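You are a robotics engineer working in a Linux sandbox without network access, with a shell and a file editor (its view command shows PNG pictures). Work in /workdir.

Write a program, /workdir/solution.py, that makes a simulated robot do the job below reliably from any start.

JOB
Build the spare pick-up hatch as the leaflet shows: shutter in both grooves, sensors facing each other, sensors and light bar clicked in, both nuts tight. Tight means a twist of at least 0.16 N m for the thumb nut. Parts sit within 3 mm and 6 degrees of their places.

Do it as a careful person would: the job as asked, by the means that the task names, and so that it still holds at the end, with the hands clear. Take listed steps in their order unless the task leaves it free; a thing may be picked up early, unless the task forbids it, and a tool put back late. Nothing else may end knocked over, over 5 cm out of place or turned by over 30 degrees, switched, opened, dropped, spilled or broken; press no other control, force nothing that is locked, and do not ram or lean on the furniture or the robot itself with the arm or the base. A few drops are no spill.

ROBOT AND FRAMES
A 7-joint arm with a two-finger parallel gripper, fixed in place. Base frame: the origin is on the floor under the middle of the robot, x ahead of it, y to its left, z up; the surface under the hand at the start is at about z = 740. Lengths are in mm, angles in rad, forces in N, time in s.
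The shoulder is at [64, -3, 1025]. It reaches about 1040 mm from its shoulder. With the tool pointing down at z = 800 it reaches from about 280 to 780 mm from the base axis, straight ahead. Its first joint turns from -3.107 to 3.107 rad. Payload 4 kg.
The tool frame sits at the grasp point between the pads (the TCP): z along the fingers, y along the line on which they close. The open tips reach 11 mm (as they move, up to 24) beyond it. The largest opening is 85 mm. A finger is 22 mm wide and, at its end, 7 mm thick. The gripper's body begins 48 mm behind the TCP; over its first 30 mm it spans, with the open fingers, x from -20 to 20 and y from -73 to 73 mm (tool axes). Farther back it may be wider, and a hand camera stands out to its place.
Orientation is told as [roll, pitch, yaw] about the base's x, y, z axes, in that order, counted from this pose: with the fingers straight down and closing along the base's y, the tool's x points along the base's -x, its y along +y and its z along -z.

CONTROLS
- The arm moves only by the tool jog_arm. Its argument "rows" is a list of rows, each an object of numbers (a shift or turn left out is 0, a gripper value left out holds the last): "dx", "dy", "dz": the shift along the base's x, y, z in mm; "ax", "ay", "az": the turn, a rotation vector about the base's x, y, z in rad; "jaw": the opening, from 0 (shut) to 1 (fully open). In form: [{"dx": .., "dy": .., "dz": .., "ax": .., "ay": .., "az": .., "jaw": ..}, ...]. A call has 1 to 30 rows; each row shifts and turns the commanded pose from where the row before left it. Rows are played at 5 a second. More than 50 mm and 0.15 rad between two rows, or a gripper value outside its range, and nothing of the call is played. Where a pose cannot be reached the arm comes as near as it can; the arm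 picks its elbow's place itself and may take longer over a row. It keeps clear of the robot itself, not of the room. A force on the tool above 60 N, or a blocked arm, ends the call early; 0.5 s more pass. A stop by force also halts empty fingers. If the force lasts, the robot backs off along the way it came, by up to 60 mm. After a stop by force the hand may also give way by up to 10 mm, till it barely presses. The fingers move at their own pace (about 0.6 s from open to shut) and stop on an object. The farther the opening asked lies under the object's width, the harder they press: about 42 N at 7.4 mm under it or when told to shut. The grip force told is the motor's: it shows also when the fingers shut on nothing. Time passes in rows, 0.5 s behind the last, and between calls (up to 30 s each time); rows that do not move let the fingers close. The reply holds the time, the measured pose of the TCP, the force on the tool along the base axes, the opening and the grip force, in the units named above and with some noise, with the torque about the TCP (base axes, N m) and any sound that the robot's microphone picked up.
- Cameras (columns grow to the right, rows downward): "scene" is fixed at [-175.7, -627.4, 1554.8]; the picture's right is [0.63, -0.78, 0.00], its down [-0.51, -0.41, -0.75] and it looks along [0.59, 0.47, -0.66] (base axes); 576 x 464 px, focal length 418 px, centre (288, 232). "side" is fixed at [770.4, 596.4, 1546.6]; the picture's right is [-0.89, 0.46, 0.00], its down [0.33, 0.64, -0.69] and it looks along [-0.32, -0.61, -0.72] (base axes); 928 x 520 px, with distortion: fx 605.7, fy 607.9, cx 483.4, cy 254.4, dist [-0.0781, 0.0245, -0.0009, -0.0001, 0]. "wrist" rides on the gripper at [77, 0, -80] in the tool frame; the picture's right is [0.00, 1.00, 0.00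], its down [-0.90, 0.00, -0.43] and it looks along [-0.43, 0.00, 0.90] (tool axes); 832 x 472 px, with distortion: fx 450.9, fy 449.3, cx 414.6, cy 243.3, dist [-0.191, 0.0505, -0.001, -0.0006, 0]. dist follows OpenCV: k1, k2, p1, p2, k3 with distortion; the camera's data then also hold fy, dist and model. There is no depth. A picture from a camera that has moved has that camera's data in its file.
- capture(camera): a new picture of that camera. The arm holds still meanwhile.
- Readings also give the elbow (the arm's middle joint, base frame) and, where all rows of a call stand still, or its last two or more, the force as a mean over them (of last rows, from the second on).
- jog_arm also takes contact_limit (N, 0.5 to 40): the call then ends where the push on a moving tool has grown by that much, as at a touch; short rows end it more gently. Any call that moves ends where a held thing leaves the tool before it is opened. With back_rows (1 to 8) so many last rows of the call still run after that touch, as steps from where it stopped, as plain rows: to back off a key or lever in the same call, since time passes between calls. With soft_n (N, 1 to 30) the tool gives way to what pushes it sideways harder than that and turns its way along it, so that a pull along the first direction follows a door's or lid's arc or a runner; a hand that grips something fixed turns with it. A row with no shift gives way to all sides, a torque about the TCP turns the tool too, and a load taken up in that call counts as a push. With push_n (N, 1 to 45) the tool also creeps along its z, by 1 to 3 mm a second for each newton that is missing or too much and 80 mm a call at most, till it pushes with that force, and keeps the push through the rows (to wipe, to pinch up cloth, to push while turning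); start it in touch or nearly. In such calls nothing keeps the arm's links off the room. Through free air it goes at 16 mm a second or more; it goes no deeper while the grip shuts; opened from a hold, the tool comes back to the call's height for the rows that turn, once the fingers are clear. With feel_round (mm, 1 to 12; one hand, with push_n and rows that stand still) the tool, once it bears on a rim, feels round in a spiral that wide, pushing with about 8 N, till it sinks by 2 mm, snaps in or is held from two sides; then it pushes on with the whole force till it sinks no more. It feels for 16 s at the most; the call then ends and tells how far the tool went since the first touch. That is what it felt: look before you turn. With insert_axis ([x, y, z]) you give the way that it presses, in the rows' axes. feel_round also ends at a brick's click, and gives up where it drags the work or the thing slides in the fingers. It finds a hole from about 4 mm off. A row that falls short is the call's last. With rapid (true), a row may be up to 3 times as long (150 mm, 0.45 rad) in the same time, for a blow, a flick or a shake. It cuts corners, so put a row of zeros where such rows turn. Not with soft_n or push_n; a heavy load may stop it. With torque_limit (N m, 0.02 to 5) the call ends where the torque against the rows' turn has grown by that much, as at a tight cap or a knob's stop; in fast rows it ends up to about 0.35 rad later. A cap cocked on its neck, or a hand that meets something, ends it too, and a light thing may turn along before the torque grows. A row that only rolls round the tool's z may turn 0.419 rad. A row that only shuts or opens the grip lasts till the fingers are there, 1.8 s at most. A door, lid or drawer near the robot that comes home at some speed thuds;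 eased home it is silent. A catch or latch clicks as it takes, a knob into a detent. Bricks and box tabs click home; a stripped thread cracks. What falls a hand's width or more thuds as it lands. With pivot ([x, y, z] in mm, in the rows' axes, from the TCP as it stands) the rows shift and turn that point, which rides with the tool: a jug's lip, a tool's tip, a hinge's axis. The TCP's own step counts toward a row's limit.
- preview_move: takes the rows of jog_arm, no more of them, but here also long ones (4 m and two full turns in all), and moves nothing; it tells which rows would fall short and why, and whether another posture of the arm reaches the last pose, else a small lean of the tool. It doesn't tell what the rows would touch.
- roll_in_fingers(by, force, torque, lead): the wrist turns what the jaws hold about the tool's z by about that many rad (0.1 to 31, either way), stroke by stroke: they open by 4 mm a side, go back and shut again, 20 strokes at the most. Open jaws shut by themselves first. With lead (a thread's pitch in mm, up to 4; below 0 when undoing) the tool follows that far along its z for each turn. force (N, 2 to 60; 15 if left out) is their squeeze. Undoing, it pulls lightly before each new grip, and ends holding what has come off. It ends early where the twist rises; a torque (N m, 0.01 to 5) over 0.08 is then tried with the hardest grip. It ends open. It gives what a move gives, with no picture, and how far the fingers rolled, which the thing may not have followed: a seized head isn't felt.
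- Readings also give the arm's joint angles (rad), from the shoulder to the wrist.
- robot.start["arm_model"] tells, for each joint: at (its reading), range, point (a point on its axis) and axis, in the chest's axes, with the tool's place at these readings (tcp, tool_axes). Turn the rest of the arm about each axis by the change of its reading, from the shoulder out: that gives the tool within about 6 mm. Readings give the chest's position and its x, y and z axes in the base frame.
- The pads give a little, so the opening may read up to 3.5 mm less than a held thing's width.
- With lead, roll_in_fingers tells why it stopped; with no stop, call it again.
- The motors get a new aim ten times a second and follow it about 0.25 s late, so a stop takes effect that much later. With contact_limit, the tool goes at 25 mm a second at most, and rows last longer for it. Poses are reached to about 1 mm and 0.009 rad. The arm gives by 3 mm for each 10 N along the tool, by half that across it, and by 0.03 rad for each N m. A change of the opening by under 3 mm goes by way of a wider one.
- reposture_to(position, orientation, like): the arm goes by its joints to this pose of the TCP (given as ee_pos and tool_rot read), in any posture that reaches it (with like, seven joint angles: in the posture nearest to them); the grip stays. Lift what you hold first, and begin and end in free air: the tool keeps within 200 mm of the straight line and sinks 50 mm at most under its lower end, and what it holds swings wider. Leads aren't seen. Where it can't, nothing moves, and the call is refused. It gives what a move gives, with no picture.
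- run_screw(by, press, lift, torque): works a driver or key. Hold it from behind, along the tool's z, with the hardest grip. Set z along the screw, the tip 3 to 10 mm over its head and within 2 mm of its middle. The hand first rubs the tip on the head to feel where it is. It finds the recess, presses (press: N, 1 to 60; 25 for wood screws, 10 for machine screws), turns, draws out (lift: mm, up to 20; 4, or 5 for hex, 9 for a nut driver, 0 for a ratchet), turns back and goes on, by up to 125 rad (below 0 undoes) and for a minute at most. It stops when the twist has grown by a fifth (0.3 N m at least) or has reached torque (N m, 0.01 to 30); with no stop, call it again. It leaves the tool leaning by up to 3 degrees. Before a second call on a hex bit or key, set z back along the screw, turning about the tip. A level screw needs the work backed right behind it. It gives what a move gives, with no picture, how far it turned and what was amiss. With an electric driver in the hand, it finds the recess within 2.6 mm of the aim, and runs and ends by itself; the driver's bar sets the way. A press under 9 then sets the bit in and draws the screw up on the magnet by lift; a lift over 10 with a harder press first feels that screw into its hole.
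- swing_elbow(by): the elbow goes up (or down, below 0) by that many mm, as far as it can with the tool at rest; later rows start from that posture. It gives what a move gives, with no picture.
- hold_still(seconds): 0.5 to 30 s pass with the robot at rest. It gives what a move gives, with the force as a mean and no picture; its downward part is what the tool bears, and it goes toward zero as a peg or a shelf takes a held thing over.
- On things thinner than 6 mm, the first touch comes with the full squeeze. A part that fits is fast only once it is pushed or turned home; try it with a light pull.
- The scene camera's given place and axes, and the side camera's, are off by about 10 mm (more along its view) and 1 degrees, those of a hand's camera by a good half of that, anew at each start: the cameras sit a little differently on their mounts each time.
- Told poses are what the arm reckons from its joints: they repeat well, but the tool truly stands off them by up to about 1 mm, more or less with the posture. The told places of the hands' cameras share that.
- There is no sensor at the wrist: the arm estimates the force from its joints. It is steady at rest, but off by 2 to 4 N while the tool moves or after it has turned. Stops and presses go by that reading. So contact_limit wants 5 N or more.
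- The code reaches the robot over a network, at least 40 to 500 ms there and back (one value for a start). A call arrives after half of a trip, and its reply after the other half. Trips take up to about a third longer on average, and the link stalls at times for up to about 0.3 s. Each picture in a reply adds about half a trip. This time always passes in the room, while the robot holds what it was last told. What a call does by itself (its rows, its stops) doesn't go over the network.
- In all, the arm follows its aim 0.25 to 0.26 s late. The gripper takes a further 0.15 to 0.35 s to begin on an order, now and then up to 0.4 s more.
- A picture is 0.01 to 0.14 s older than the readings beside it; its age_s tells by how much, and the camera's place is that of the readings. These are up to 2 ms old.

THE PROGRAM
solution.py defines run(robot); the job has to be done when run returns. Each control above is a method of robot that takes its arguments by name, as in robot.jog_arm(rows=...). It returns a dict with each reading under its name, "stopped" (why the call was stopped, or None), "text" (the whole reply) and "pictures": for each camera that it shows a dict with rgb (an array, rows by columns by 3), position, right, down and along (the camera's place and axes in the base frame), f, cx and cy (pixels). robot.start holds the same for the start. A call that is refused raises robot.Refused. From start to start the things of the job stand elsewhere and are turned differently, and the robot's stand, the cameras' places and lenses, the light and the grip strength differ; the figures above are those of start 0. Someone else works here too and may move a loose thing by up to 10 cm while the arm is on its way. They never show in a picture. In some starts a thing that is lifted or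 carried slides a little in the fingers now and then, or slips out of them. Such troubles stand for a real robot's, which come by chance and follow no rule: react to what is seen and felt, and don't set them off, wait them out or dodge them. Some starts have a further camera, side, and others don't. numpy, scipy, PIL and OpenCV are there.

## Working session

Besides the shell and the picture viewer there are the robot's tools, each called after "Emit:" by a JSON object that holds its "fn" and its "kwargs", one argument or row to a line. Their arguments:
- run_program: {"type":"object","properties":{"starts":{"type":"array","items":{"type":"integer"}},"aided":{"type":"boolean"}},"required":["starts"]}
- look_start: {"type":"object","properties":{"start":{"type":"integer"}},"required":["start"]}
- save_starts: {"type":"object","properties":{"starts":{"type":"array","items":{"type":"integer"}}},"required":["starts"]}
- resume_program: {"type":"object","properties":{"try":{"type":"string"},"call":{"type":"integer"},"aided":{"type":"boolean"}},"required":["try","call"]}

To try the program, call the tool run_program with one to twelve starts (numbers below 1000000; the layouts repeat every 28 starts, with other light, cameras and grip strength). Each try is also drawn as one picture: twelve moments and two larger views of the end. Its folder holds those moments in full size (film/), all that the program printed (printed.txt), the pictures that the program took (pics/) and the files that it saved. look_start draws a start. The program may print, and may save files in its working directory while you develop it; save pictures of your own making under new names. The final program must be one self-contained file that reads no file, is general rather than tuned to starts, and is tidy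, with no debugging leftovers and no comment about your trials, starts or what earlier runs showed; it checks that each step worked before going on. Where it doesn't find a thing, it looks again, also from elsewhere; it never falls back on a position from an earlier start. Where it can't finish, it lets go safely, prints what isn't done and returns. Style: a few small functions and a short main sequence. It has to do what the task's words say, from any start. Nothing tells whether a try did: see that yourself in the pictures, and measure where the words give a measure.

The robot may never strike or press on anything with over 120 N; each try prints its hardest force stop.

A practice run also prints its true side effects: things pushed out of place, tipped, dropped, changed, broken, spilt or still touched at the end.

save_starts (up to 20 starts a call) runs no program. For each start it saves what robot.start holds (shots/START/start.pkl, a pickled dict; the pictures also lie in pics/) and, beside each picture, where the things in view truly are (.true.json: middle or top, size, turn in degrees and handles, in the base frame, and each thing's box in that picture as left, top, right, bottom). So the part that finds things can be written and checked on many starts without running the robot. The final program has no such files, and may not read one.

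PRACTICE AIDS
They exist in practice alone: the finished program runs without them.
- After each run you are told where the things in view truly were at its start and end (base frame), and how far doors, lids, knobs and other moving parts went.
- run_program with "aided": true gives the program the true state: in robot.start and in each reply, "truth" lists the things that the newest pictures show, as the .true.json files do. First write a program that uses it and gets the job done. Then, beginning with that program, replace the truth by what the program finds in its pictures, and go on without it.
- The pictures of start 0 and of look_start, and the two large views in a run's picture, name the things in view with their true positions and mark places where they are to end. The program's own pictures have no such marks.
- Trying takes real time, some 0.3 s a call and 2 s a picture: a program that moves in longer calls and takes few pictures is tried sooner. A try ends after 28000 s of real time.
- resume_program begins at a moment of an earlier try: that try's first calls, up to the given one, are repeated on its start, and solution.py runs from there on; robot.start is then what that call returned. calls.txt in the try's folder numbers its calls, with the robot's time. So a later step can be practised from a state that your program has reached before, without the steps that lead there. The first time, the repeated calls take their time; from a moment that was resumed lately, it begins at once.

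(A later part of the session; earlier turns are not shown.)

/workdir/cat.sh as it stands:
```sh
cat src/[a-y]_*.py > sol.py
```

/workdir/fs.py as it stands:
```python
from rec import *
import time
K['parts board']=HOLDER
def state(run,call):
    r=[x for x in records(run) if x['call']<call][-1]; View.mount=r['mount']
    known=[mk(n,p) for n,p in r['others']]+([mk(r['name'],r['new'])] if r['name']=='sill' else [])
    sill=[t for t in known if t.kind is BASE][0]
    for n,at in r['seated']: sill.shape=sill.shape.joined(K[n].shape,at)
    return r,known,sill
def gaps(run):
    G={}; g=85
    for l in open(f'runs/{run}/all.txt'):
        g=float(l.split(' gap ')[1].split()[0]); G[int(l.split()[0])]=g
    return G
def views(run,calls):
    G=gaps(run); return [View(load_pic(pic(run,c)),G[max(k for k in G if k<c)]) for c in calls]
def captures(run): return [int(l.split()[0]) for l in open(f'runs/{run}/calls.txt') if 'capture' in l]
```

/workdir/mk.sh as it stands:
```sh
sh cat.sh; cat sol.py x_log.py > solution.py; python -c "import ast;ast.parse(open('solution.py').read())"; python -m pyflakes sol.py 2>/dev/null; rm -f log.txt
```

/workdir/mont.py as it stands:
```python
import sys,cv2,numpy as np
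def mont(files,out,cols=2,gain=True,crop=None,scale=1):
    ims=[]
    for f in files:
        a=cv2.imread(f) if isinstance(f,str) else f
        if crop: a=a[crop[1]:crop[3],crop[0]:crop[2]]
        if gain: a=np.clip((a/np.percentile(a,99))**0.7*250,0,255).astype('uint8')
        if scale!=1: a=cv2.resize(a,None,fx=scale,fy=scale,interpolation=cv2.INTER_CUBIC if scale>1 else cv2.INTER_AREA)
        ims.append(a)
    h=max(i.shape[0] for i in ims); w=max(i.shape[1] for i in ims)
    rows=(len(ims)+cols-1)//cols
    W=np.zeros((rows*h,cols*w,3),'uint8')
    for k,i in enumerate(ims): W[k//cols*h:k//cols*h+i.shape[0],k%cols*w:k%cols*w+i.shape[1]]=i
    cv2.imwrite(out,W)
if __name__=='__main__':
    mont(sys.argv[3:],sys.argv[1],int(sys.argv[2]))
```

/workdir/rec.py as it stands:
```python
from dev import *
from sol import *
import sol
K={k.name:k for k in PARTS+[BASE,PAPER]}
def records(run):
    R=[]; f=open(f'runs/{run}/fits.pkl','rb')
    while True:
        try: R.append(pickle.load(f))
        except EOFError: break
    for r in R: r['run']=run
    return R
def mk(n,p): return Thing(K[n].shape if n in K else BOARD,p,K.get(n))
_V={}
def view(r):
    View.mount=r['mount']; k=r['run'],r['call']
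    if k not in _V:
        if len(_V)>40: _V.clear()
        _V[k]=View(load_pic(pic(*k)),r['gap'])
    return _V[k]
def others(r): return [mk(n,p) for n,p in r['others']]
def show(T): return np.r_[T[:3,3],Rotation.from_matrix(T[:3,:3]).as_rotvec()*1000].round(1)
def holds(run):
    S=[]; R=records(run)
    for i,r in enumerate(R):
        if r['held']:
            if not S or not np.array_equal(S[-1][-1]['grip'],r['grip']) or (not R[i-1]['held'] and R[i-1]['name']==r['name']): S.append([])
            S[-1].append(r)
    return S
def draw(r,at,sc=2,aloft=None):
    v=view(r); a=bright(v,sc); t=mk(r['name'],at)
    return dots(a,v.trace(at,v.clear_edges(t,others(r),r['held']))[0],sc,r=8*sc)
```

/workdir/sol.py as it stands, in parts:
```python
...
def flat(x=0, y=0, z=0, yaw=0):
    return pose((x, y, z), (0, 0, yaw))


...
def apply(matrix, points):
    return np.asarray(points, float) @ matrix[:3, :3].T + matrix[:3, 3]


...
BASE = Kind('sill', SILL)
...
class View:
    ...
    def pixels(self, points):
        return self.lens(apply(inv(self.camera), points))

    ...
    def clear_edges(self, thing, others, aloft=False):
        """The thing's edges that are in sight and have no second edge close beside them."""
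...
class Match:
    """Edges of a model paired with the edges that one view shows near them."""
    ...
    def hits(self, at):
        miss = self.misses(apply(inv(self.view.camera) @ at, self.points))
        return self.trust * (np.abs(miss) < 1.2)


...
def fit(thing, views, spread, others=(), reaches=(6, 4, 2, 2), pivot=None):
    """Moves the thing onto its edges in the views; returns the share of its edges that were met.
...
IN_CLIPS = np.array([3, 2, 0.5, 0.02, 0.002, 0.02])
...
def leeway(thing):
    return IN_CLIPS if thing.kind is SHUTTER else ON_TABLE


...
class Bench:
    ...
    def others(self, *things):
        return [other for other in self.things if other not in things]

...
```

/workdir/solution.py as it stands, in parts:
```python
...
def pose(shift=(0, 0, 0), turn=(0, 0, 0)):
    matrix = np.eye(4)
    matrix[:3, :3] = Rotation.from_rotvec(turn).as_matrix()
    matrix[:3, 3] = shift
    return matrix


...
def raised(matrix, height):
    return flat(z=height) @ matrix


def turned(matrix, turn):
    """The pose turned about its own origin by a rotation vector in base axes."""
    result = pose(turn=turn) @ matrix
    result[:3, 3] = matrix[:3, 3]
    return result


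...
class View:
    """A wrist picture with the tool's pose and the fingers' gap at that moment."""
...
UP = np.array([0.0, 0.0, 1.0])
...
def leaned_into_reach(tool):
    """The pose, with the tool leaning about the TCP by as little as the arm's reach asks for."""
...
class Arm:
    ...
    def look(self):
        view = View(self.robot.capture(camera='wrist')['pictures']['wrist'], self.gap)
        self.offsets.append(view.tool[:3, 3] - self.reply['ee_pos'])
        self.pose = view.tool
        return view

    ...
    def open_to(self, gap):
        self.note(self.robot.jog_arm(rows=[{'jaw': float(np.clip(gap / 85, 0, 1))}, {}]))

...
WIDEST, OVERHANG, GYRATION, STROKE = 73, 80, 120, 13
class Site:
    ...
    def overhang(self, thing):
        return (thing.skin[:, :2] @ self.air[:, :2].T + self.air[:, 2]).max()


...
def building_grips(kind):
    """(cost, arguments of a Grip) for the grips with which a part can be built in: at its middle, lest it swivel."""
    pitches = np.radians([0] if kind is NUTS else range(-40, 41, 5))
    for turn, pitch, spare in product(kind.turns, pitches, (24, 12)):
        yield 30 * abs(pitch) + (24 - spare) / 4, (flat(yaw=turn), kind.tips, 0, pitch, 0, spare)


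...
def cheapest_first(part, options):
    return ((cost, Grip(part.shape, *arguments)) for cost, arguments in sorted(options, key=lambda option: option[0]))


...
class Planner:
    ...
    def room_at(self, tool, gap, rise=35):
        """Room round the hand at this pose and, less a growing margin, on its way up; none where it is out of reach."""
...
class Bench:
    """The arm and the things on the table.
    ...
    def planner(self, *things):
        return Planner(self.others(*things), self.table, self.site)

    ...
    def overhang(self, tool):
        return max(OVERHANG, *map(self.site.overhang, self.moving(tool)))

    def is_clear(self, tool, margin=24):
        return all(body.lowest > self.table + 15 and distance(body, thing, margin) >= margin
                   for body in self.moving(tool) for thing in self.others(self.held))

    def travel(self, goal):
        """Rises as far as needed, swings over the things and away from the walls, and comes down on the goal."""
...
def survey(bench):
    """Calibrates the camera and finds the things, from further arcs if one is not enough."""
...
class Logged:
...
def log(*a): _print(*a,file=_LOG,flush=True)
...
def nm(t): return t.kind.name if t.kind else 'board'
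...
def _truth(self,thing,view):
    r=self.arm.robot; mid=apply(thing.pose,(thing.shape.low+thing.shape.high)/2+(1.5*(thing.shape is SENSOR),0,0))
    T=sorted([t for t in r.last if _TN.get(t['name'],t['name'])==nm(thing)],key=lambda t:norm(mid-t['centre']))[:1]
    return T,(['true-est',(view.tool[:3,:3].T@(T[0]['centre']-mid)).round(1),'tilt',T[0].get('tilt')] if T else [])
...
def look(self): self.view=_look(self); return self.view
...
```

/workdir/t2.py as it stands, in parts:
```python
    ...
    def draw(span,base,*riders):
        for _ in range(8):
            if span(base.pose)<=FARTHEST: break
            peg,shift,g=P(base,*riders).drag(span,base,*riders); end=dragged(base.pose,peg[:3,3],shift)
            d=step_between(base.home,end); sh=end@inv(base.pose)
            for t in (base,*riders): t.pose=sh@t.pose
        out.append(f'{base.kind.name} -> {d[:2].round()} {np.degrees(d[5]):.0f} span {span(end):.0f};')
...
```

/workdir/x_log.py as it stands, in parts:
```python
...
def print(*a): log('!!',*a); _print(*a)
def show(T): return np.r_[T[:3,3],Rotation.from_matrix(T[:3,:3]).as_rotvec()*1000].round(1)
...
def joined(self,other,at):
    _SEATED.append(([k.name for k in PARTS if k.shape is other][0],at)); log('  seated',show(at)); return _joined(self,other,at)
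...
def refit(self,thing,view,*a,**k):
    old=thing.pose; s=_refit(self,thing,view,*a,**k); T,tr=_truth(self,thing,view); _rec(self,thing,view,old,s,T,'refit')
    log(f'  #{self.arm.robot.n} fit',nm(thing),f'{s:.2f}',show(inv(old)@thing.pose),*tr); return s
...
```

```bash
cd /workdir && ls runs | tr '\n' ' '; cat > t22.py <<'E'
from fs import *
import glob,os
for run in sorted(os.listdir('runs')):
    if run<'020' or not os.path.exists(f'runs/{run}/fits.pkl'): continue
    try: R=records(run)
    except Exception as e: print(run,e); continue
    for i,r in enumerate(R):
        if r['name'] in('shutter','head bar','light bar') and r.get('what')=='refit' and r['truth'] and r['new'][2,3]<800:
            s=K[r['name']].shape; c=np.array(r['truth'][0]['centre'])
            e=(inv(r['new'])@np.r_[c,1])[:3]-(s.low+s.high)/2; e0=(inv(r['old'])@np.r_[c,1])[:3]-(s.low+s.high)/2
            v=view(r); cam=(inv(r['new'])@v.camera)[:3,3]
            print(run,r['call'],r['name'],f"{r['support']:.2f}",'before',e0.round(1),'after',e.round(1),'cam',cam.round(0))
E
timeout 500 python t22.py | sort -k3,4 -s | cut -c1-150
```

```text
003_start21 004_start9 005_start24 006_start0 007_start9 008_start9 009_start13 010_start13 011_start13 012_start0 012_start1 012_start10 012_start11 012_start12 012_start16 012_start22 012_start24 012_start25 012_start5 013_start0 013_start13 013_start16 013_start5 014_start0 014_start13 014_start16 014_start5 015_start0 015_start13 015_start16 015_start5 016_start1 016_start12 016_start24 016_start3 017_start1 018_start1 019_start1 020_start24 021_start24 022_start1 022_start12 022_start24 022_start7 023_start24 024_start24 025_start1 025_start12 025_start17 025_start24 026_start1 026_start12 026_start2 026_start9 027_start32 027_start34 027_start36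 027_start42 027_start43 027_start46 027_start47 027_start48 028_start33 028_start41 028_start50 028_start55 022_start7 212 head bar 0.94 before [ 0.9 -0.8 -0.9] after [ 1.9 -0.8 -0.9] cam [102.  -4. 160.]
025_start12 238 head bar 0.90 before [ 1.   1.3 -0.8] after [ 1.4  1.4 -0.7] cam [106.  -1. 173.]
025_start17 208 head bar 0.68 before [ 2.1 -0.7 -0.6] after [-1.2 -0.7 -0.7] cam [ 99.  -9. 182.]
025_start24 287 head bar 0.75 before [ 1.3  0.  -1.2] after [ 1.8  0.3 -1.3] cam [172.  28. 154.]
025_start24 301 head bar 0.64 before [ 0.7 -0.7 -1.2] after [ 0.8 -0.6 -1. ] cam [110.  12. 161.]
026_start1 206 head bar 0.89 before [ 1.2  0.1 -0.3] after [ 1.4  0.3 -0.4] cam [ 99.  -1. 161.]
026_start12 249 head bar 0.90 before [ 1.1  1.3 -0.8] after [-1.8  1.8 -0.9] cam [102.  -0. 172.]
026_start2 182 head bar 0.75 before [ 0.8 -0.8  0.8] after [ 2.1 -0.6  0.9] cam [-75. -14. 163.]
026_start2 196 head bar 0.84 before [2.1 0.7 0.9] after [ 2.  -1.1  0.9] cam [100.  -3. 162.]
026_start9 211 head bar 0.91 before [-0.2 -0.8 -0.4] after [-0.3 -0.4 -0.4] cam [-101.   -3.  164.]
027_start32 181 head bar 0.98 before [ 0.7 -1.2 -1.3] after [ 0.2 -1.2 -1.3] cam [100.   5. 165.]
027_start36 184 head bar 0.75 before [-0.1  0.9 -1.4] after [-0.9 -0.8 -1.4] cam [-107.   -2.  173.]
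027_start43 181 head bar 0.83 before [ 0.4 -0.7 -0.2] after [ 0.4 -0.8 -0.2] cam [-102.   -3.  172.]
027_start46 254 head bar 0.66 before [ 1.   0.9 -1.1] after [ 0.8  0.8 -1.1] cam [ 98.   7. 171.]
027_start47 237 head bar 0.79 before [ 0.1 -0.6 -0.6] after [-0.3 -0.4 -0.7] cam [103.   1. 170.]
027_start48 186 head bar 0.92 before [-2.5  2.3 -0.2] after [-2.8  2.3 -0.2] cam [-105.   -4.  167.]
028_start33 596 head bar 0.97 before [-1.3 -0.7 -1.4] after [-0.5 -0.2 -1.4] cam [102.   2. 168.]
028_start33 622 head bar 0.96 before [-1.  -1.3 -1.6] after [-0.5 -1.  -1.6] cam [103.   3. 169.]
028_start55 745 head bar 0.93 before [ 2.  -0.1 -0.7] after [ 1.8  0.2 -0.7] cam [100.  -1. 154.]
022_start7 270 light bar 0.84 before [-0.2 -0.4 -0.9] after [-0.6 -0.4 -0.9] cam [ 95.  -5. 165.]
025_start24 356 light bar 0.84 before [ 0.4 -0.8 -1.1] after [ 1.4 -0.7 -1. ] cam [ 97.   4. 169.]
026_start1 263 light bar 0.83 before [ 0.7  0.  -0. ] after [ 0.8 -0.  -0. ] cam [ 95.  -1. 167.]
026_start12 306 light bar 0.78 before [ 2.6  1.6 -0.7] after [ 2.3  1.3 -0.7] cam [-101.    1.  176.]
026_start2 255 light bar 0.90 before [-0.3  0.8  0.8] after [1.  0.8 0.9] cam [ 97.  -1. 167.]
026_start9 291 light bar 0.88 before [ 0.9  1.5 -0.3] after [ 1.4  1.3 -0.2] cam [-95.  -3. 170.]
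027_start32 235 light bar 0.69 before [-0.9 -1.8 -1.5] after [-1.3 -2.  -1.5] cam [-97.  -4. 169.]
027_start36 243 light bar 0.63 before [ 0.7 -2.6 -1.9] after [ 1.4 -1.8 -1.8] cam [118.  13. 169.]
027_start43 236 light bar 0.86 before [ 1.3  0.5 -0.1] after [ 1.5  0.3 -0. ] cam [ 97.   2. 176.]
027_start46 316 light bar 0.84 before [ 2.1 -1.6 -1.4] after [-0.7  0.4 -1.4] cam [-96.  -5. 175.]
027_start47 291 light bar 0.74 before [ 0.5 -0.4 -0.4] after [-0.2 -0.1 -0.4] cam [ 98.   0. 175.]
027_start48 242 light bar 0.88 before [-2.6 -2.2  0.1] after [-1.2 -0.1  0.1] cam [104.   8. 170.]
028_start33 777 light bar 0.55 before [-0.9 -0.8 -1.5] after [-0.9 -0.7 -1.5] cam [ 97.   2. 173.]
028_start55 626 shutter 0.50 before [  2.7  -3.4 -25.3] after [ -0.6   0.1 -25.3] cam [-133.   10.  284.]
028_start55 595 shutter 0.66 before [-1.1  3.4  0.4] after [ 4.3 -1.1  0.5] cam [-125.    1.  284.]
028_start55 668 shutter 0.66 before [ 2.9  0.5 -3.1] after [-5.2  0.9 -2.8] cam [-140.    6.  282.]
027_start47 234 shutter 0.71 before [-0.1 -0.7  0.6] after [-0.1 -0.4  0.6] cam [-133.    1.  291.]
027_start32 178 shutter 0.79 before [ 0.7 -1.3 -0.5] after [ 0.7 -0.8 -0.5] cam [-132.   -3.  285.]
027_start46 251 shutter 0.82 before [-1.2 -0.5 -0.6] after [-1.1 -0.2 -0.6] cam [-129.   -7.  292.]
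022_start7 193 shutter 0.85 before [-1.   0.5 -0.2] after [ 0.3 -0.1 -0.1] cam [132.  -0. 290.]
025_start17 205 shutter 0.87 before [2.2 0.2 0.2] after [ 1.6 -0.1  0.2] cam [132.  -9. 301.]
026_start2 179 shutter 0.88 before [ 0.3 -1.5  1.9] after [ 0.1 -1.8  1.9] cam [-132.    0.  284.]
026_start1 203 shutter 0.89 before [-0.2  1.4  0.7] after [-0.1  0.5  0.7] cam [-130.    2.  281.]
026_start2 162 shutter 0.89 before [-0.7  0.9  1.4] after [-0.9  1.3  1.4] cam [-131.    5.  291.]
028_start33 576 shutter 0.89 before [-0.1  0.  -0.8] after [ 0.7  0.  -0.7] cam [-115.  -16.  310.]
027_start36 164 shutter 0.90 before [-1.2  2.4 -1.2] after [-0.3  1.2 -1.3] cam [-137.    5.  303.]
027_start43 161 shutter 0.90 before [-0.9  1.1 -0.1] after [-0.3  0.9 -0.1] cam [-131.    3.  303.]
025_start12 219 shutter 0.91 before [-1.6  2.  -0.3] after [-0.8  1.8 -0.1] cam [136.   2. 302.]
025_start24 284 shutter 0.91 before [-0.3 -1.4 -0.4] after [-0.1 -1.3 -0.4] cam [-130.   -4.  285.]
027_start43 178 shutter 0.92 before [ 0.6 -1.8  0.6] after [ 0.4 -1.6  0.6] cam [-132.   -2.  293.]
025_start17 189 shutter 0.93 before [-0.2  2.  -0.1] after [ 0.6  1.  -0.1] cam [133. -12. 312.]
026_start1 187 shutter 0.93 before [-0.4  0.7  0.7] after [0.5 1.4 0.7] cam [-129.    5.  292.]
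026_start9 208 shutter 0.94 before [-0.7  0.8  0.7] after [-0.   1.1  0.7] cam [-130.   -4.  285.]
028_start55 637 shutter 0.94 before [-0.2  0.5  0.5] after [0.4 0.8 0.6] cam [-130.    4.  283.]
022_start24 218 shutter 0.95 before [-3.2 -0.3 -0.5] after [-2.5 -2.3 -0.6] cam [132.  10. 295.]
022_start7 209 shutter 0.95 before [ 1.6 -0.3 -0.1] after [ 1.1 -0.1 -0.1] cam [131.  -4. 279.]
026_start12 230 shutter 0.95 before [-1.5  2.1 -0.3] after [-0.8  1.3 -0.2] cam [136.   2. 302.]
027_start34 162 shutter 0.95 before [-0.5 -0.9 -0. ] after [-0.  -1.1 -0.1] cam [-129.   -6.  307.]
027_start36 181 shutter 0.95 before [ 0.  -0.7 -0.8] after [-0.1 -0.8 -0.8] cam [-136.    0.  292.]
027_start46 203 shutter 0.95 before [-0.9  1.1 -0.7] after [-0.7  0.8 -0.7] cam [-128.   -4.  300.]
022_start24 235 shutter 0.96 before [ 0.9  2.  -0.3] after [ 0.6  2.3 -0.3] cam [131.   5. 284.]
027_start32 162 shutter 0.96 before [ 0.9 -0.1 -0.4] after [ 1.6 -0.6 -0.4] cam [-129.   -5.  296.]
027_start48 183 shutter 0.96 before [-1.6 -1.5  1.1] after [-0.9 -1.7  1.1] cam [-134.   -4.  291.]
025_start12 235 shutter 0.97 before [-0.1  0.6  0.2] after [-0.1  0.6  0.2] cam [135.  -1. 294.]
025_start24 268 shutter 0.97 before [-3.2 -0.2 -0.7] after [-2.8 -1.6 -0.7] cam [-128.   -6.  296.]
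026_start9 191 shutter 0.97 before [ 0.4 -1.1  0.5] after [ 0.6 -1.4  0.5] cam [-131.    3.  294.]
026_start12 246 shutter 0.99 before [1.1 0.5 0.1] after [0.9 0.5 0.1] cam [136.   1. 289.]
027_start47 217 shutter 0.99 before [-0.1  0.4  0.2] after [-0.   0.4  0.1] cam [-134.    3.  300.]
027_start48 166 shutter 0.99 before [-0.2  2.6  0.7] after [0.1 2.  0.8] cam [-135.   -0.  295.]
028_start33 593 shutter 0.99 before [ 0.2  1.5 -0.7] after [ 0.3  1.1 -0.7] cam [-50.  -3. 307.]
027_start46 234 shutter 1.00 before [-1.8 -0.2 -2.5] after [-1.9  0.2 -2.5] cam [-125.   -3.  302.]
```

```bash
cd /workdir && cat > t23.py <<'E'
from fs import *
from mont import mont
R=records('028_start55'); ims=[]
for c in (595,668):
    r=[x for x in R if x['call']==c][0]; v=view(r); s=K[r['name']].shape
    cc=np.array(r['truth'][0]['centre']); e=(inv(r['new'])@np.r_[cc,1])[:3]-(s.low+s.high)/2
    for at in (r['new'], r['new']@flat(e[0],0,0)):
        t=mk(r['name'],at); sup=fit(t,[v],IN_CLIPS*[.1,1,1,1,1,1],others(r),(2,2)); print(c,sup,show(inv(r['new'])@t.pose))
        ed=v.clear_edges(t,others(r)); m=Match(v,t.pose,ed,2); h=m.hits(t.pose); print(' cross',(~m.lengthwise).sum(),h[~m.lengthwise].mean(),'long',m.lengthwise.sum(),h[m.lengthwise].mean())
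        a=draw(r,t.pose); u=v.pixels(apply(r['new'],[(0,0,152)]))[0]
        ims.append(a[:900,int(u[0]*2)-130:int(u[0]*2)+130])
mont(ims,'v/a.png',4,gain=False)
E
timeout 300 python t23.py
```

```text
595 0.6633100913155094 [-0.   0.  -0.1  0.2 -0.   0.1]
 cross 16 0.0 long 185 0.9070748
595 0.7431939525116603 [ 4.4  0.2 -0.1  1.3  0.9 -0.1]
 cross 39 0.5069678 long 182 0.9437053
668 0.751245229502332 [-0.   0.3 -0.2  2.6 -0.7 -1. ]
 cross 176 0.563003 long 272 0.9269178
668 0.9516059479251989 [-4.8 -0.5 -0.3 -2.3 -0.2 -2.2]
 cross 176 0.95454544 long 280 0.960948
```

View /workdir/v/a.png

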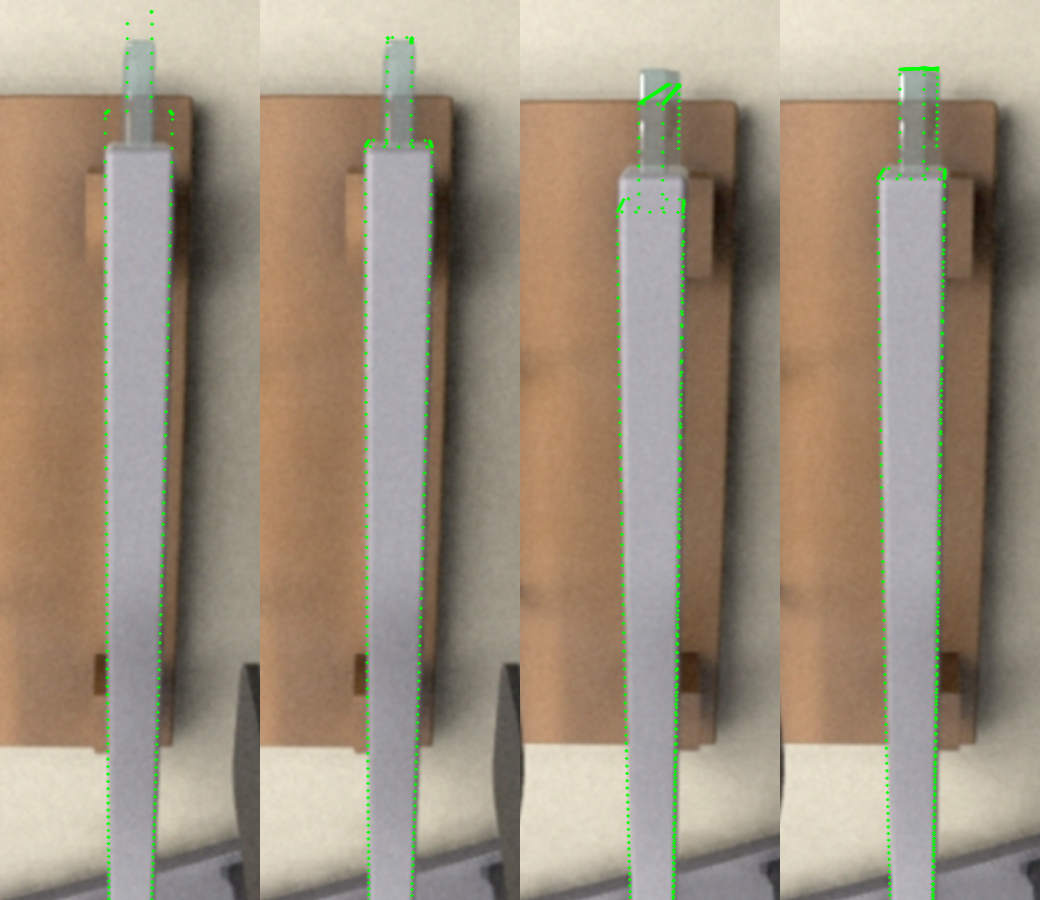

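```bash
cd /workdir && cat > t24.py <<'E'
# robustness of refit from perturbed priors on recorded hover views
from fs import *
import glob,os,sys
names=sys.argv[1].split(','); N=int(sys.argv[2]); verbose=len(sys.argv)>3
rng=np.random.default_rng(0)
class B(Bench):
    def __init__(s,things): s.things=things
tot={}
for run in sorted(os.listdir('runs')):
    if run<'022' or not os.path.exists(f'runs/{run}/fits.pkl'): continue
    R=records(run)
    for i,r in enumerate(R):
        if r['name'] in names and r.get('what')=='refit' and r['truth'] and i+1<len(R) and R[i+1].get('what')=='memo' and r['new'][2,2]>.99:
            s=K[r['name']].shape; c=np.array(r['truth'][0]['centre']); v=view(r); O=others(r)
            for t in O:
                if t.kind is BASE:
                    for n,at in r['seated']: t.shape=t.shape.joined(K[n].shape,at)
            e=(inv(r['new'])@np.r_[c,1])[:3]-(s.low+s.high)/2
            if abs(e[2])>5: continue
            ref=r['new']@flat(e[0] if abs(e[0])>3.5 else 0)
            out=[]
            for k in range(N):
                t=mk(r['name'],ref@flat(*rng.uniform(-4,4,2),0,rng.uniform(-.015,.015)))
                sup=B(O+[t]).refit(t,v,leeway(t)); d=apply(inv(ref)@t.pose,[(0,0,s.high[2])])[0]; out.append((d[0],d[1],sup))
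            out=np.array(out); bad=(np.abs(out[:,0])>1.2)|(np.abs(out[:,1])>1)
            tot.setdefault(r['name'],[]).append((bad.mean(),out[~bad,2].mean() if (~bad).any() else np.nan,out[~bad,2].min() if (~bad).any() else np.nan))
            if bad.any() and verbose: print(run,r['call'],r['name'],'ex',e[0].round(1),'cam',(inv(ref)@v.camera)[:3,3].round(),'x',out[:,0].round(1),'sup',out[:,2].round(2))
for n,a in tot.items(): a=np.array(a); print(n,len(a),'bad',a[:,0].mean().round(3),'sup mean',np.nanmean(a[:,1]).round(2),'min',np.sort(a[:,2])[:4].round(2))
E
timeout 550 python t24.py 'shutter,head bar,light bar' 6 v
```

```text
022_start24 218 shutter ex -2.5 cam [132.  10. 295.] x [-0.1 -4.2 -0.1 -0.1 -0.1 -3.8] sup [0.91 0.79 0.9  0.9  0.94 0.93]
022_start7 193 shutter ex 0.3 cam [132.  -0. 290.] x [-5.4 -2.8  0.   3.5 -5.3  1.2] sup [0.73 0.87 0.95 0.65 0.71 0.72]
022_start7 212 head bar ex 1.9 cam [102.  -4. 160.] x [ 0.1 -1.2  0.   3.4  3.4 -2.2] sup [0.44 0.79 0.88 0.88 0.84 0.72]
022_start7 270 light bar ex -0.6 cam [ 95.  -5. 165.] x [ 0.9  2.3  1.7  1.5 -9.2 -3.1] sup [0.81 0.57 0.86 0.84 0.77 0.77]
025_start12 219 shutter ex -0.8 cam [136.   2. 302.] x [-0.2 -0.2 -2.6  0.  -0.2 -7. ] sup [0.92 0.93 0.79 0.87 0.94 0.7 ]
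025_start12 238 head bar ex 1.4 cam [106.  -1. 173.] x [ 3.4  3.4 -0.   3.4  3.4 -0. ] sup [0.86 0.88 0.91 0.87 0.87 0.91]
025_start17 189 shutter ex 0.6 cam [133. -12. 312.] x [-3.5  0.   0.   0.   0.   0. ] sup [0.67 0.89 0.91 0.94 0.92 0.88]
025_start17 208 head bar ex -1.2 cam [ 99.  -9. 182.] x [ 0.   0.   2.7 -0.   0.   0. ] sup [0.67 0.78 0.66 0.7  0.66 0.66]
025_start24 268 shutter ex -2.8 cam [-128.   -6.  296.] x [-0.1 -0.  -0.  -0.1  1.7  0.1] sup [0.99 0.98 0.98 0.98 0.72 0.98]
025_start24 287 head bar ex 1.8 cam [172.  28. 154.] x [ 2.6  0.   0.   0.  -0.   0. ] sup [0.61 0.76 0.76 0.74 0.77 0.75]
025_start24 301 head bar ex 0.8 cam [110.  12. 161.] x [ 1.9 -0.   6.5  2.  -0.   2. ] sup [0.78 0.71 0.55 0.67 0.74 0.75]
025_start24 356 light bar ex 1.4 cam [ 97.   4. 169.] x [ 1.3  0.4  0.2 -0.  -2.8 -0.3] sup [0.79 0.58 0.86 0.83 0.82 0.86]
026_start1 187 shutter ex 0.5 cam [-129.    5.  292.] x [-0.1  2.8  0.   0.3  0.   0. ] sup [0.93 0.79 0.92 0.95 0.94 0.93]
026_start1 206 head bar ex 1.4 cam [ 99.  -1. 161.] x [ 3.4  9.4 -9.2 -0.   1.4 -3.9] sup [0.85 0.6  0.73 0.9  0.85 0.72]
026_start1 263 light bar ex 0.8 cam [ 95.  -1. 167.] x [ 0.3 -0.4  0.3  0.3 -0.4 -0.3] sup [0.82 0.87 0.64 0.83 0.84 0.67]
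026_start12 230 shutter ex -0.8 cam [136.   2. 302.] x [ 0.1 -6.6 -0.  -8.  -4.2  0.1] sup [0.93 0.76 0.82 0.82 0.72 0.92]
026_start12 249 head bar ex -1.8 cam [102.  -0. 172.] x [ 0.  -3.4  0.  -3.4  0.   0. ] sup [0.89 0.89 0.89 0.9  0.9  0.9 ]
026_start12 306 light bar ex 2.3 cam [-101.    1.  176.] x [-0.3 -0.  -0.  -0.1  0.4  0.3] sup [0.75 0.75 0.89 0.67 0.33 0.73]
026_start2 162 shutter ex -0.9 cam [-131.    5.  291.] x [ 0.   0.  -2.1  2.8  0.1 -0.1] sup [0.88 0.89 0.66 0.61 0.87 0.89]
026_start2 182 head bar ex 2.1 cam [-75. -14. 163.] x [ 2.2 -3.5 -0.1 -3.5 -3.6 -3.7] sup [0.68 0.69 0.62 0.78 0.82 0.75]
026_start2 196 head bar ex 2.0 cam [100.  -3. 162.] x [ 9.6 -2.  -0.   3.4 -2.   1.4] sup [0.61 0.83 0.84 0.75 0.83 0.79]
026_start2 255 light bar ex 1.0 cam [ 97.  -1. 167.] x [-0.1 -0.5  0.7  0.7  0.4  0.2] sup [0.88 0.45 0.71 0.58 0.51 0.56]
026_start9 191 shutter ex 0.6 cam [-131.    3.  294.] x [-2.8 -2.8  2.1  7.8 -0.2 -8.1] sup [0.72 0.73 0.84 0.74 0.95 0.91]
026_start9 211 head bar ex -0.3 cam [-101.   -3.  164.] x [10.4  3.3  0.  -2.4  1.4  1.4] sup [0.8  0.87 0.88 0.85 0.93 0.92]
026_start9 291 light bar ex 1.4 cam [-95.  -3. 170.] x [-0.2 -0.2 -0.1 -0.4 -0.3 -0.1] sup [0.71 0.78 0.75 0.77 0.41 0.85]
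027_start32 162 shutter ex 1.6 cam [-129.   -5.  296.] x [-0.   0.   0.   7.5  0.  -0. ] sup [0.96 0.96 0.96 0.71 0.96 0.96]
027_start32 181 head bar ex 0.2 cam [100.   5. 165.] x [ 0.   3.4  3.4  0.  -1.3  6.1] sup [0.96 0.88 0.92 0.85 0.76 0.75]
027_start32 235 light bar ex -1.3 cam [-97.  -4. 169.] x [ 0.3 -2.7  4.1 -0.4 -2.8 -4. ] sup [0.66 0.76 0.64 0.5  0.77 0.56]
027_start34 162 shutter ex -0.0 cam [-129.   -6.  307.] x [  0.    0.    0.  -12.4   0.   -9.2] sup [0.95 0.95 0.95 0.65 0.94 0.56]
027_start36 184 head bar ex -0.9 cam [-107.   -2.  173.] x [ 2.8  0.  -3.4  2.9 -3.4 -0. ] sup [0.66 0.87 0.74 0.79 0.75 0.84]
027_start36 243 light bar ex 1.4 cam [118.  13. 169.] x [ 1.2  3.3 -0.9 -0.1 -1.  -0.9] sup [0.51 0.49 0.8  0.19 0.79 0.78]
027_start43 161 shutter ex -0.3 cam [-131.    3.  303.] x [-0.7  0.  10.   0.7  9.9  0.6] sup [0.9  0.93 0.64 0.88 0.8  0.9 ]
027_start43 181 head bar ex 0.4 cam [-102.   -3.  172.] x [-0.   1.5 -0.   1.5 -0.  -0. ] sup [0.84 0.72 0.84 0.71 0.74 0.83]
027_start43 236 light bar ex 1.5 cam [ 97.   2. 176.] x [-0.9 -0.7 -0.   0.1  0.5  0. ] sup [0.64 0.67 0.72 0.86 0.69 0.86]
027_start46 203 shutter ex -0.7 cam [-128.   -4.  300.] x [ -0.4 -16.5   0.   -0.   -0.   -0. ] sup [0.77 0.7  0.96 0.95 0.95 0.96]
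027_start46 234 shutter ex -1.9 cam [-125.   -3.  302.] x [-0.  -0.1 -0.  -4.   3.4  2.2] sup [0.98 0.94 0.97 0.76 0.87 0.95]
027_start46 254 head bar ex 0.8 cam [ 98.   7. 171.] x [-0.4  3.2  3.4  3.1  2.6 -0. ] sup [0.63 0.68 0.65 0.64 0.65 0.7 ]
027_start46 316 light bar ex -0.7 cam [-96.  -5. 175.] x [-2.7  9.8 -2.8  2.1  2.2  0.4] sup [0.5  0.7  0.61 0.67 0.41 0.82]
027_start47 217 shutter ex -0.0 cam [-134.    3.  300.] x [ 0.  -0.1  0.1 -0.   7.2 12.9] sup [0.98 0.94 0.99 0.97 0.8  0.65]
027_start47 237 head bar ex -0.3 cam [103.   1. 170.] x [-2.2 -1.4 -1.4 -1.4 -1.4 -1.4] sup [0.78 0.94 0.94 0.94 0.94 0.94]
027_start47 291 light bar ex -0.2 cam [ 98.   0. 175.] x [-2.9  0.2 -0.5 -2.1 -0.4  2.5] sup [0.7  0.56 0.64 0.61 0.7  0.45]
027_start48 166 shutter ex 0.1 cam [-135.   -0.  295.] x [ 4.7  0.  15.5  1.1  0.   0. ] sup [0.78 0.99 0.86 0.93 0.97 0.99]
027_start48 186 head bar ex -2.8 cam [-105.   -4.  167.] x [-0.  -3.4  5.8 -1.7 -3.4 -1.3] sup [0.91 0.8  0.66 0.7  0.89 0.74]
027_start48 242 light bar ex -1.2 cam [104.   8. 170.] x [ 0.   0.   0.  -2.4  0.  -1.5] sup [0.88 0.88 0.89 0.86 0.87 0.87]
028_start33 596 head bar ex -0.5 cam [102.   2. 168.] x [-0.   3.4 -2.5 -0.  -0.   0. ] sup [0.96 0.75 0.81 0.98 0.95 0.84]
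028_start33 622 head bar ex -0.5 cam [103.   3. 169.] x [ 0.   3.4 -0.   3.4  1.4 -0. ] sup [0.93 0.76 0.98 0.83 0.83 0.96]
028_start33 777 light bar ex -0.9 cam [ 97.   2. 173.] x [ 3.5  3.5  3.3 -5.6  3.4  0.2] sup [0.88 0.73 0.72 0.4  0.86 0.68]
028_start55 595 shutter ex 4.3 cam [-129.    1.  284.] x [ 1.2  0.7 -8.   2.  12.   0.8] sup [0.86 0.83 0.88 0.87 0.77 0.86]
028_start55 637 shutter ex 0.4 cam [-130.    4.  283.] x [ 0.1  2.9 -0.6  0.7  0.   0.5] sup [0.93 0.77 0.89 0.93 0.93 0.97]
028_start55 668 shutter ex -5.2 cam [-135.    6.  282.] x [0.3 3.7 2.9 4.4 0.8 0.3] sup [0.94 0.69 0.69 0.67 0.9  0.95]
028_start55 745 head bar ex 1.8 cam [100.  -1. 154.] x [-2.8  1.4  3.5 -0.9 -5.8  3.5] sup [0.78 0.74 0.87 0.78 0.76 0.86]
shutter 21 bad 0.341 sup mean 0.93 min [0.77 0.82 0.82 0.83]
head bar 19 bad 0.658 sup mean 0.84 min [0.63 0.66 0.71 0.74]
light bar 13 bad 0.564 sup mean 0.75 min [0.5  0.51 0.51 0.56]
```

```bash
cd /workdir && cat > t23.py <<'E'
from fs import *
from mont import mont
ims=[]
for run,c in (('027_start36',243),('027_start47',291),('028_start33',777),('025_start24',287),('026_start12',249)):
    r=[x for x in records(run) if x['call']==c][0]; v=view(r); s=K[r['name']].shape
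    a=draw(r,r['new']); u=v.pixels(apply(r['new'],[(0,0,15)]))[0]
    ims.append(a[:940,int(u[0]*2)-120:int(u[0]*2)+120])
mont(ims,'v/a.png',5,gain=False)
E
timeout 300 python t23.py
```

```text
(no output)
```

View /workdir/v/a.png

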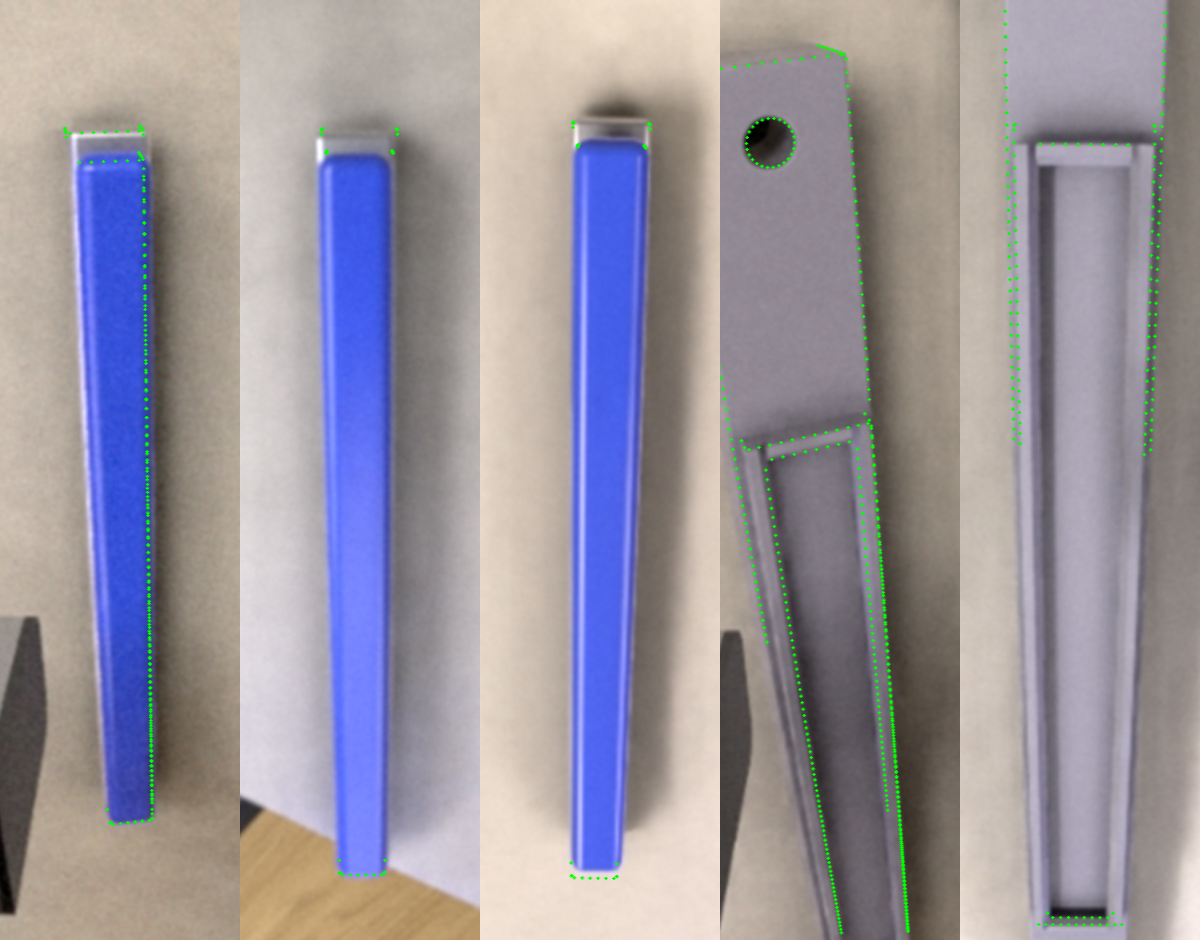

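```bash
cd /workdir && cat > x7.py <<'E'

def run(robot):
    robot=Logged(robot); b=Bench(robot); survey(b); out=open('peeks.pkl','wb')
    P={'shutter':[(55,0),(70,25),(55,-25),(0,25),(90,0),(90,-20),(0,0)],'head bar':[(25,0),(95,25),(95,0),(75,-25),(0,25),(0,0)],'light bar':[(20,0),(35,20),(20,-25),(0,25),(45,-15),(0,0)]}
    for name,peeks in P.items():
        part=[t for t in b.things if t.kind.name==name][0]
        gs=[g for _,g in cheapest_first(part,building_grips(part.kind))]
        g=next((g for g in gs if b.planner(part).room_at(part.pose@g.approach,g.opening)>1.5),None)
        if not g: continue
        b.arm.open_to(g.opening); tool=part.pose@g.approach
        for pk in peeks:
            plumb=turned(tool,np.cross(tool[:3,2],-UP))@flat(*pk); hover=leaned_into_reach(raised(plumb,60))
            if not (b.is_clear(hover,12) and b.overhang(hover)<OVERHANG+10): log('not free',name,pk); continue
            b.travel(hover); view=b.arm.look(); T,_=_truth(b,part,view)
            _pk.dump(dict(call=robot.n,name=name,peek=pk,new=part.pose,gap=view.gap,mount=View.mount,others=[(nm(t),t.pose) for t in b.others(part)],truth=T,seated=[],held=False),out); out.flush()
E
sh mk.sh; cat x7.py >> solution.py
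```

```text
(no output)
```

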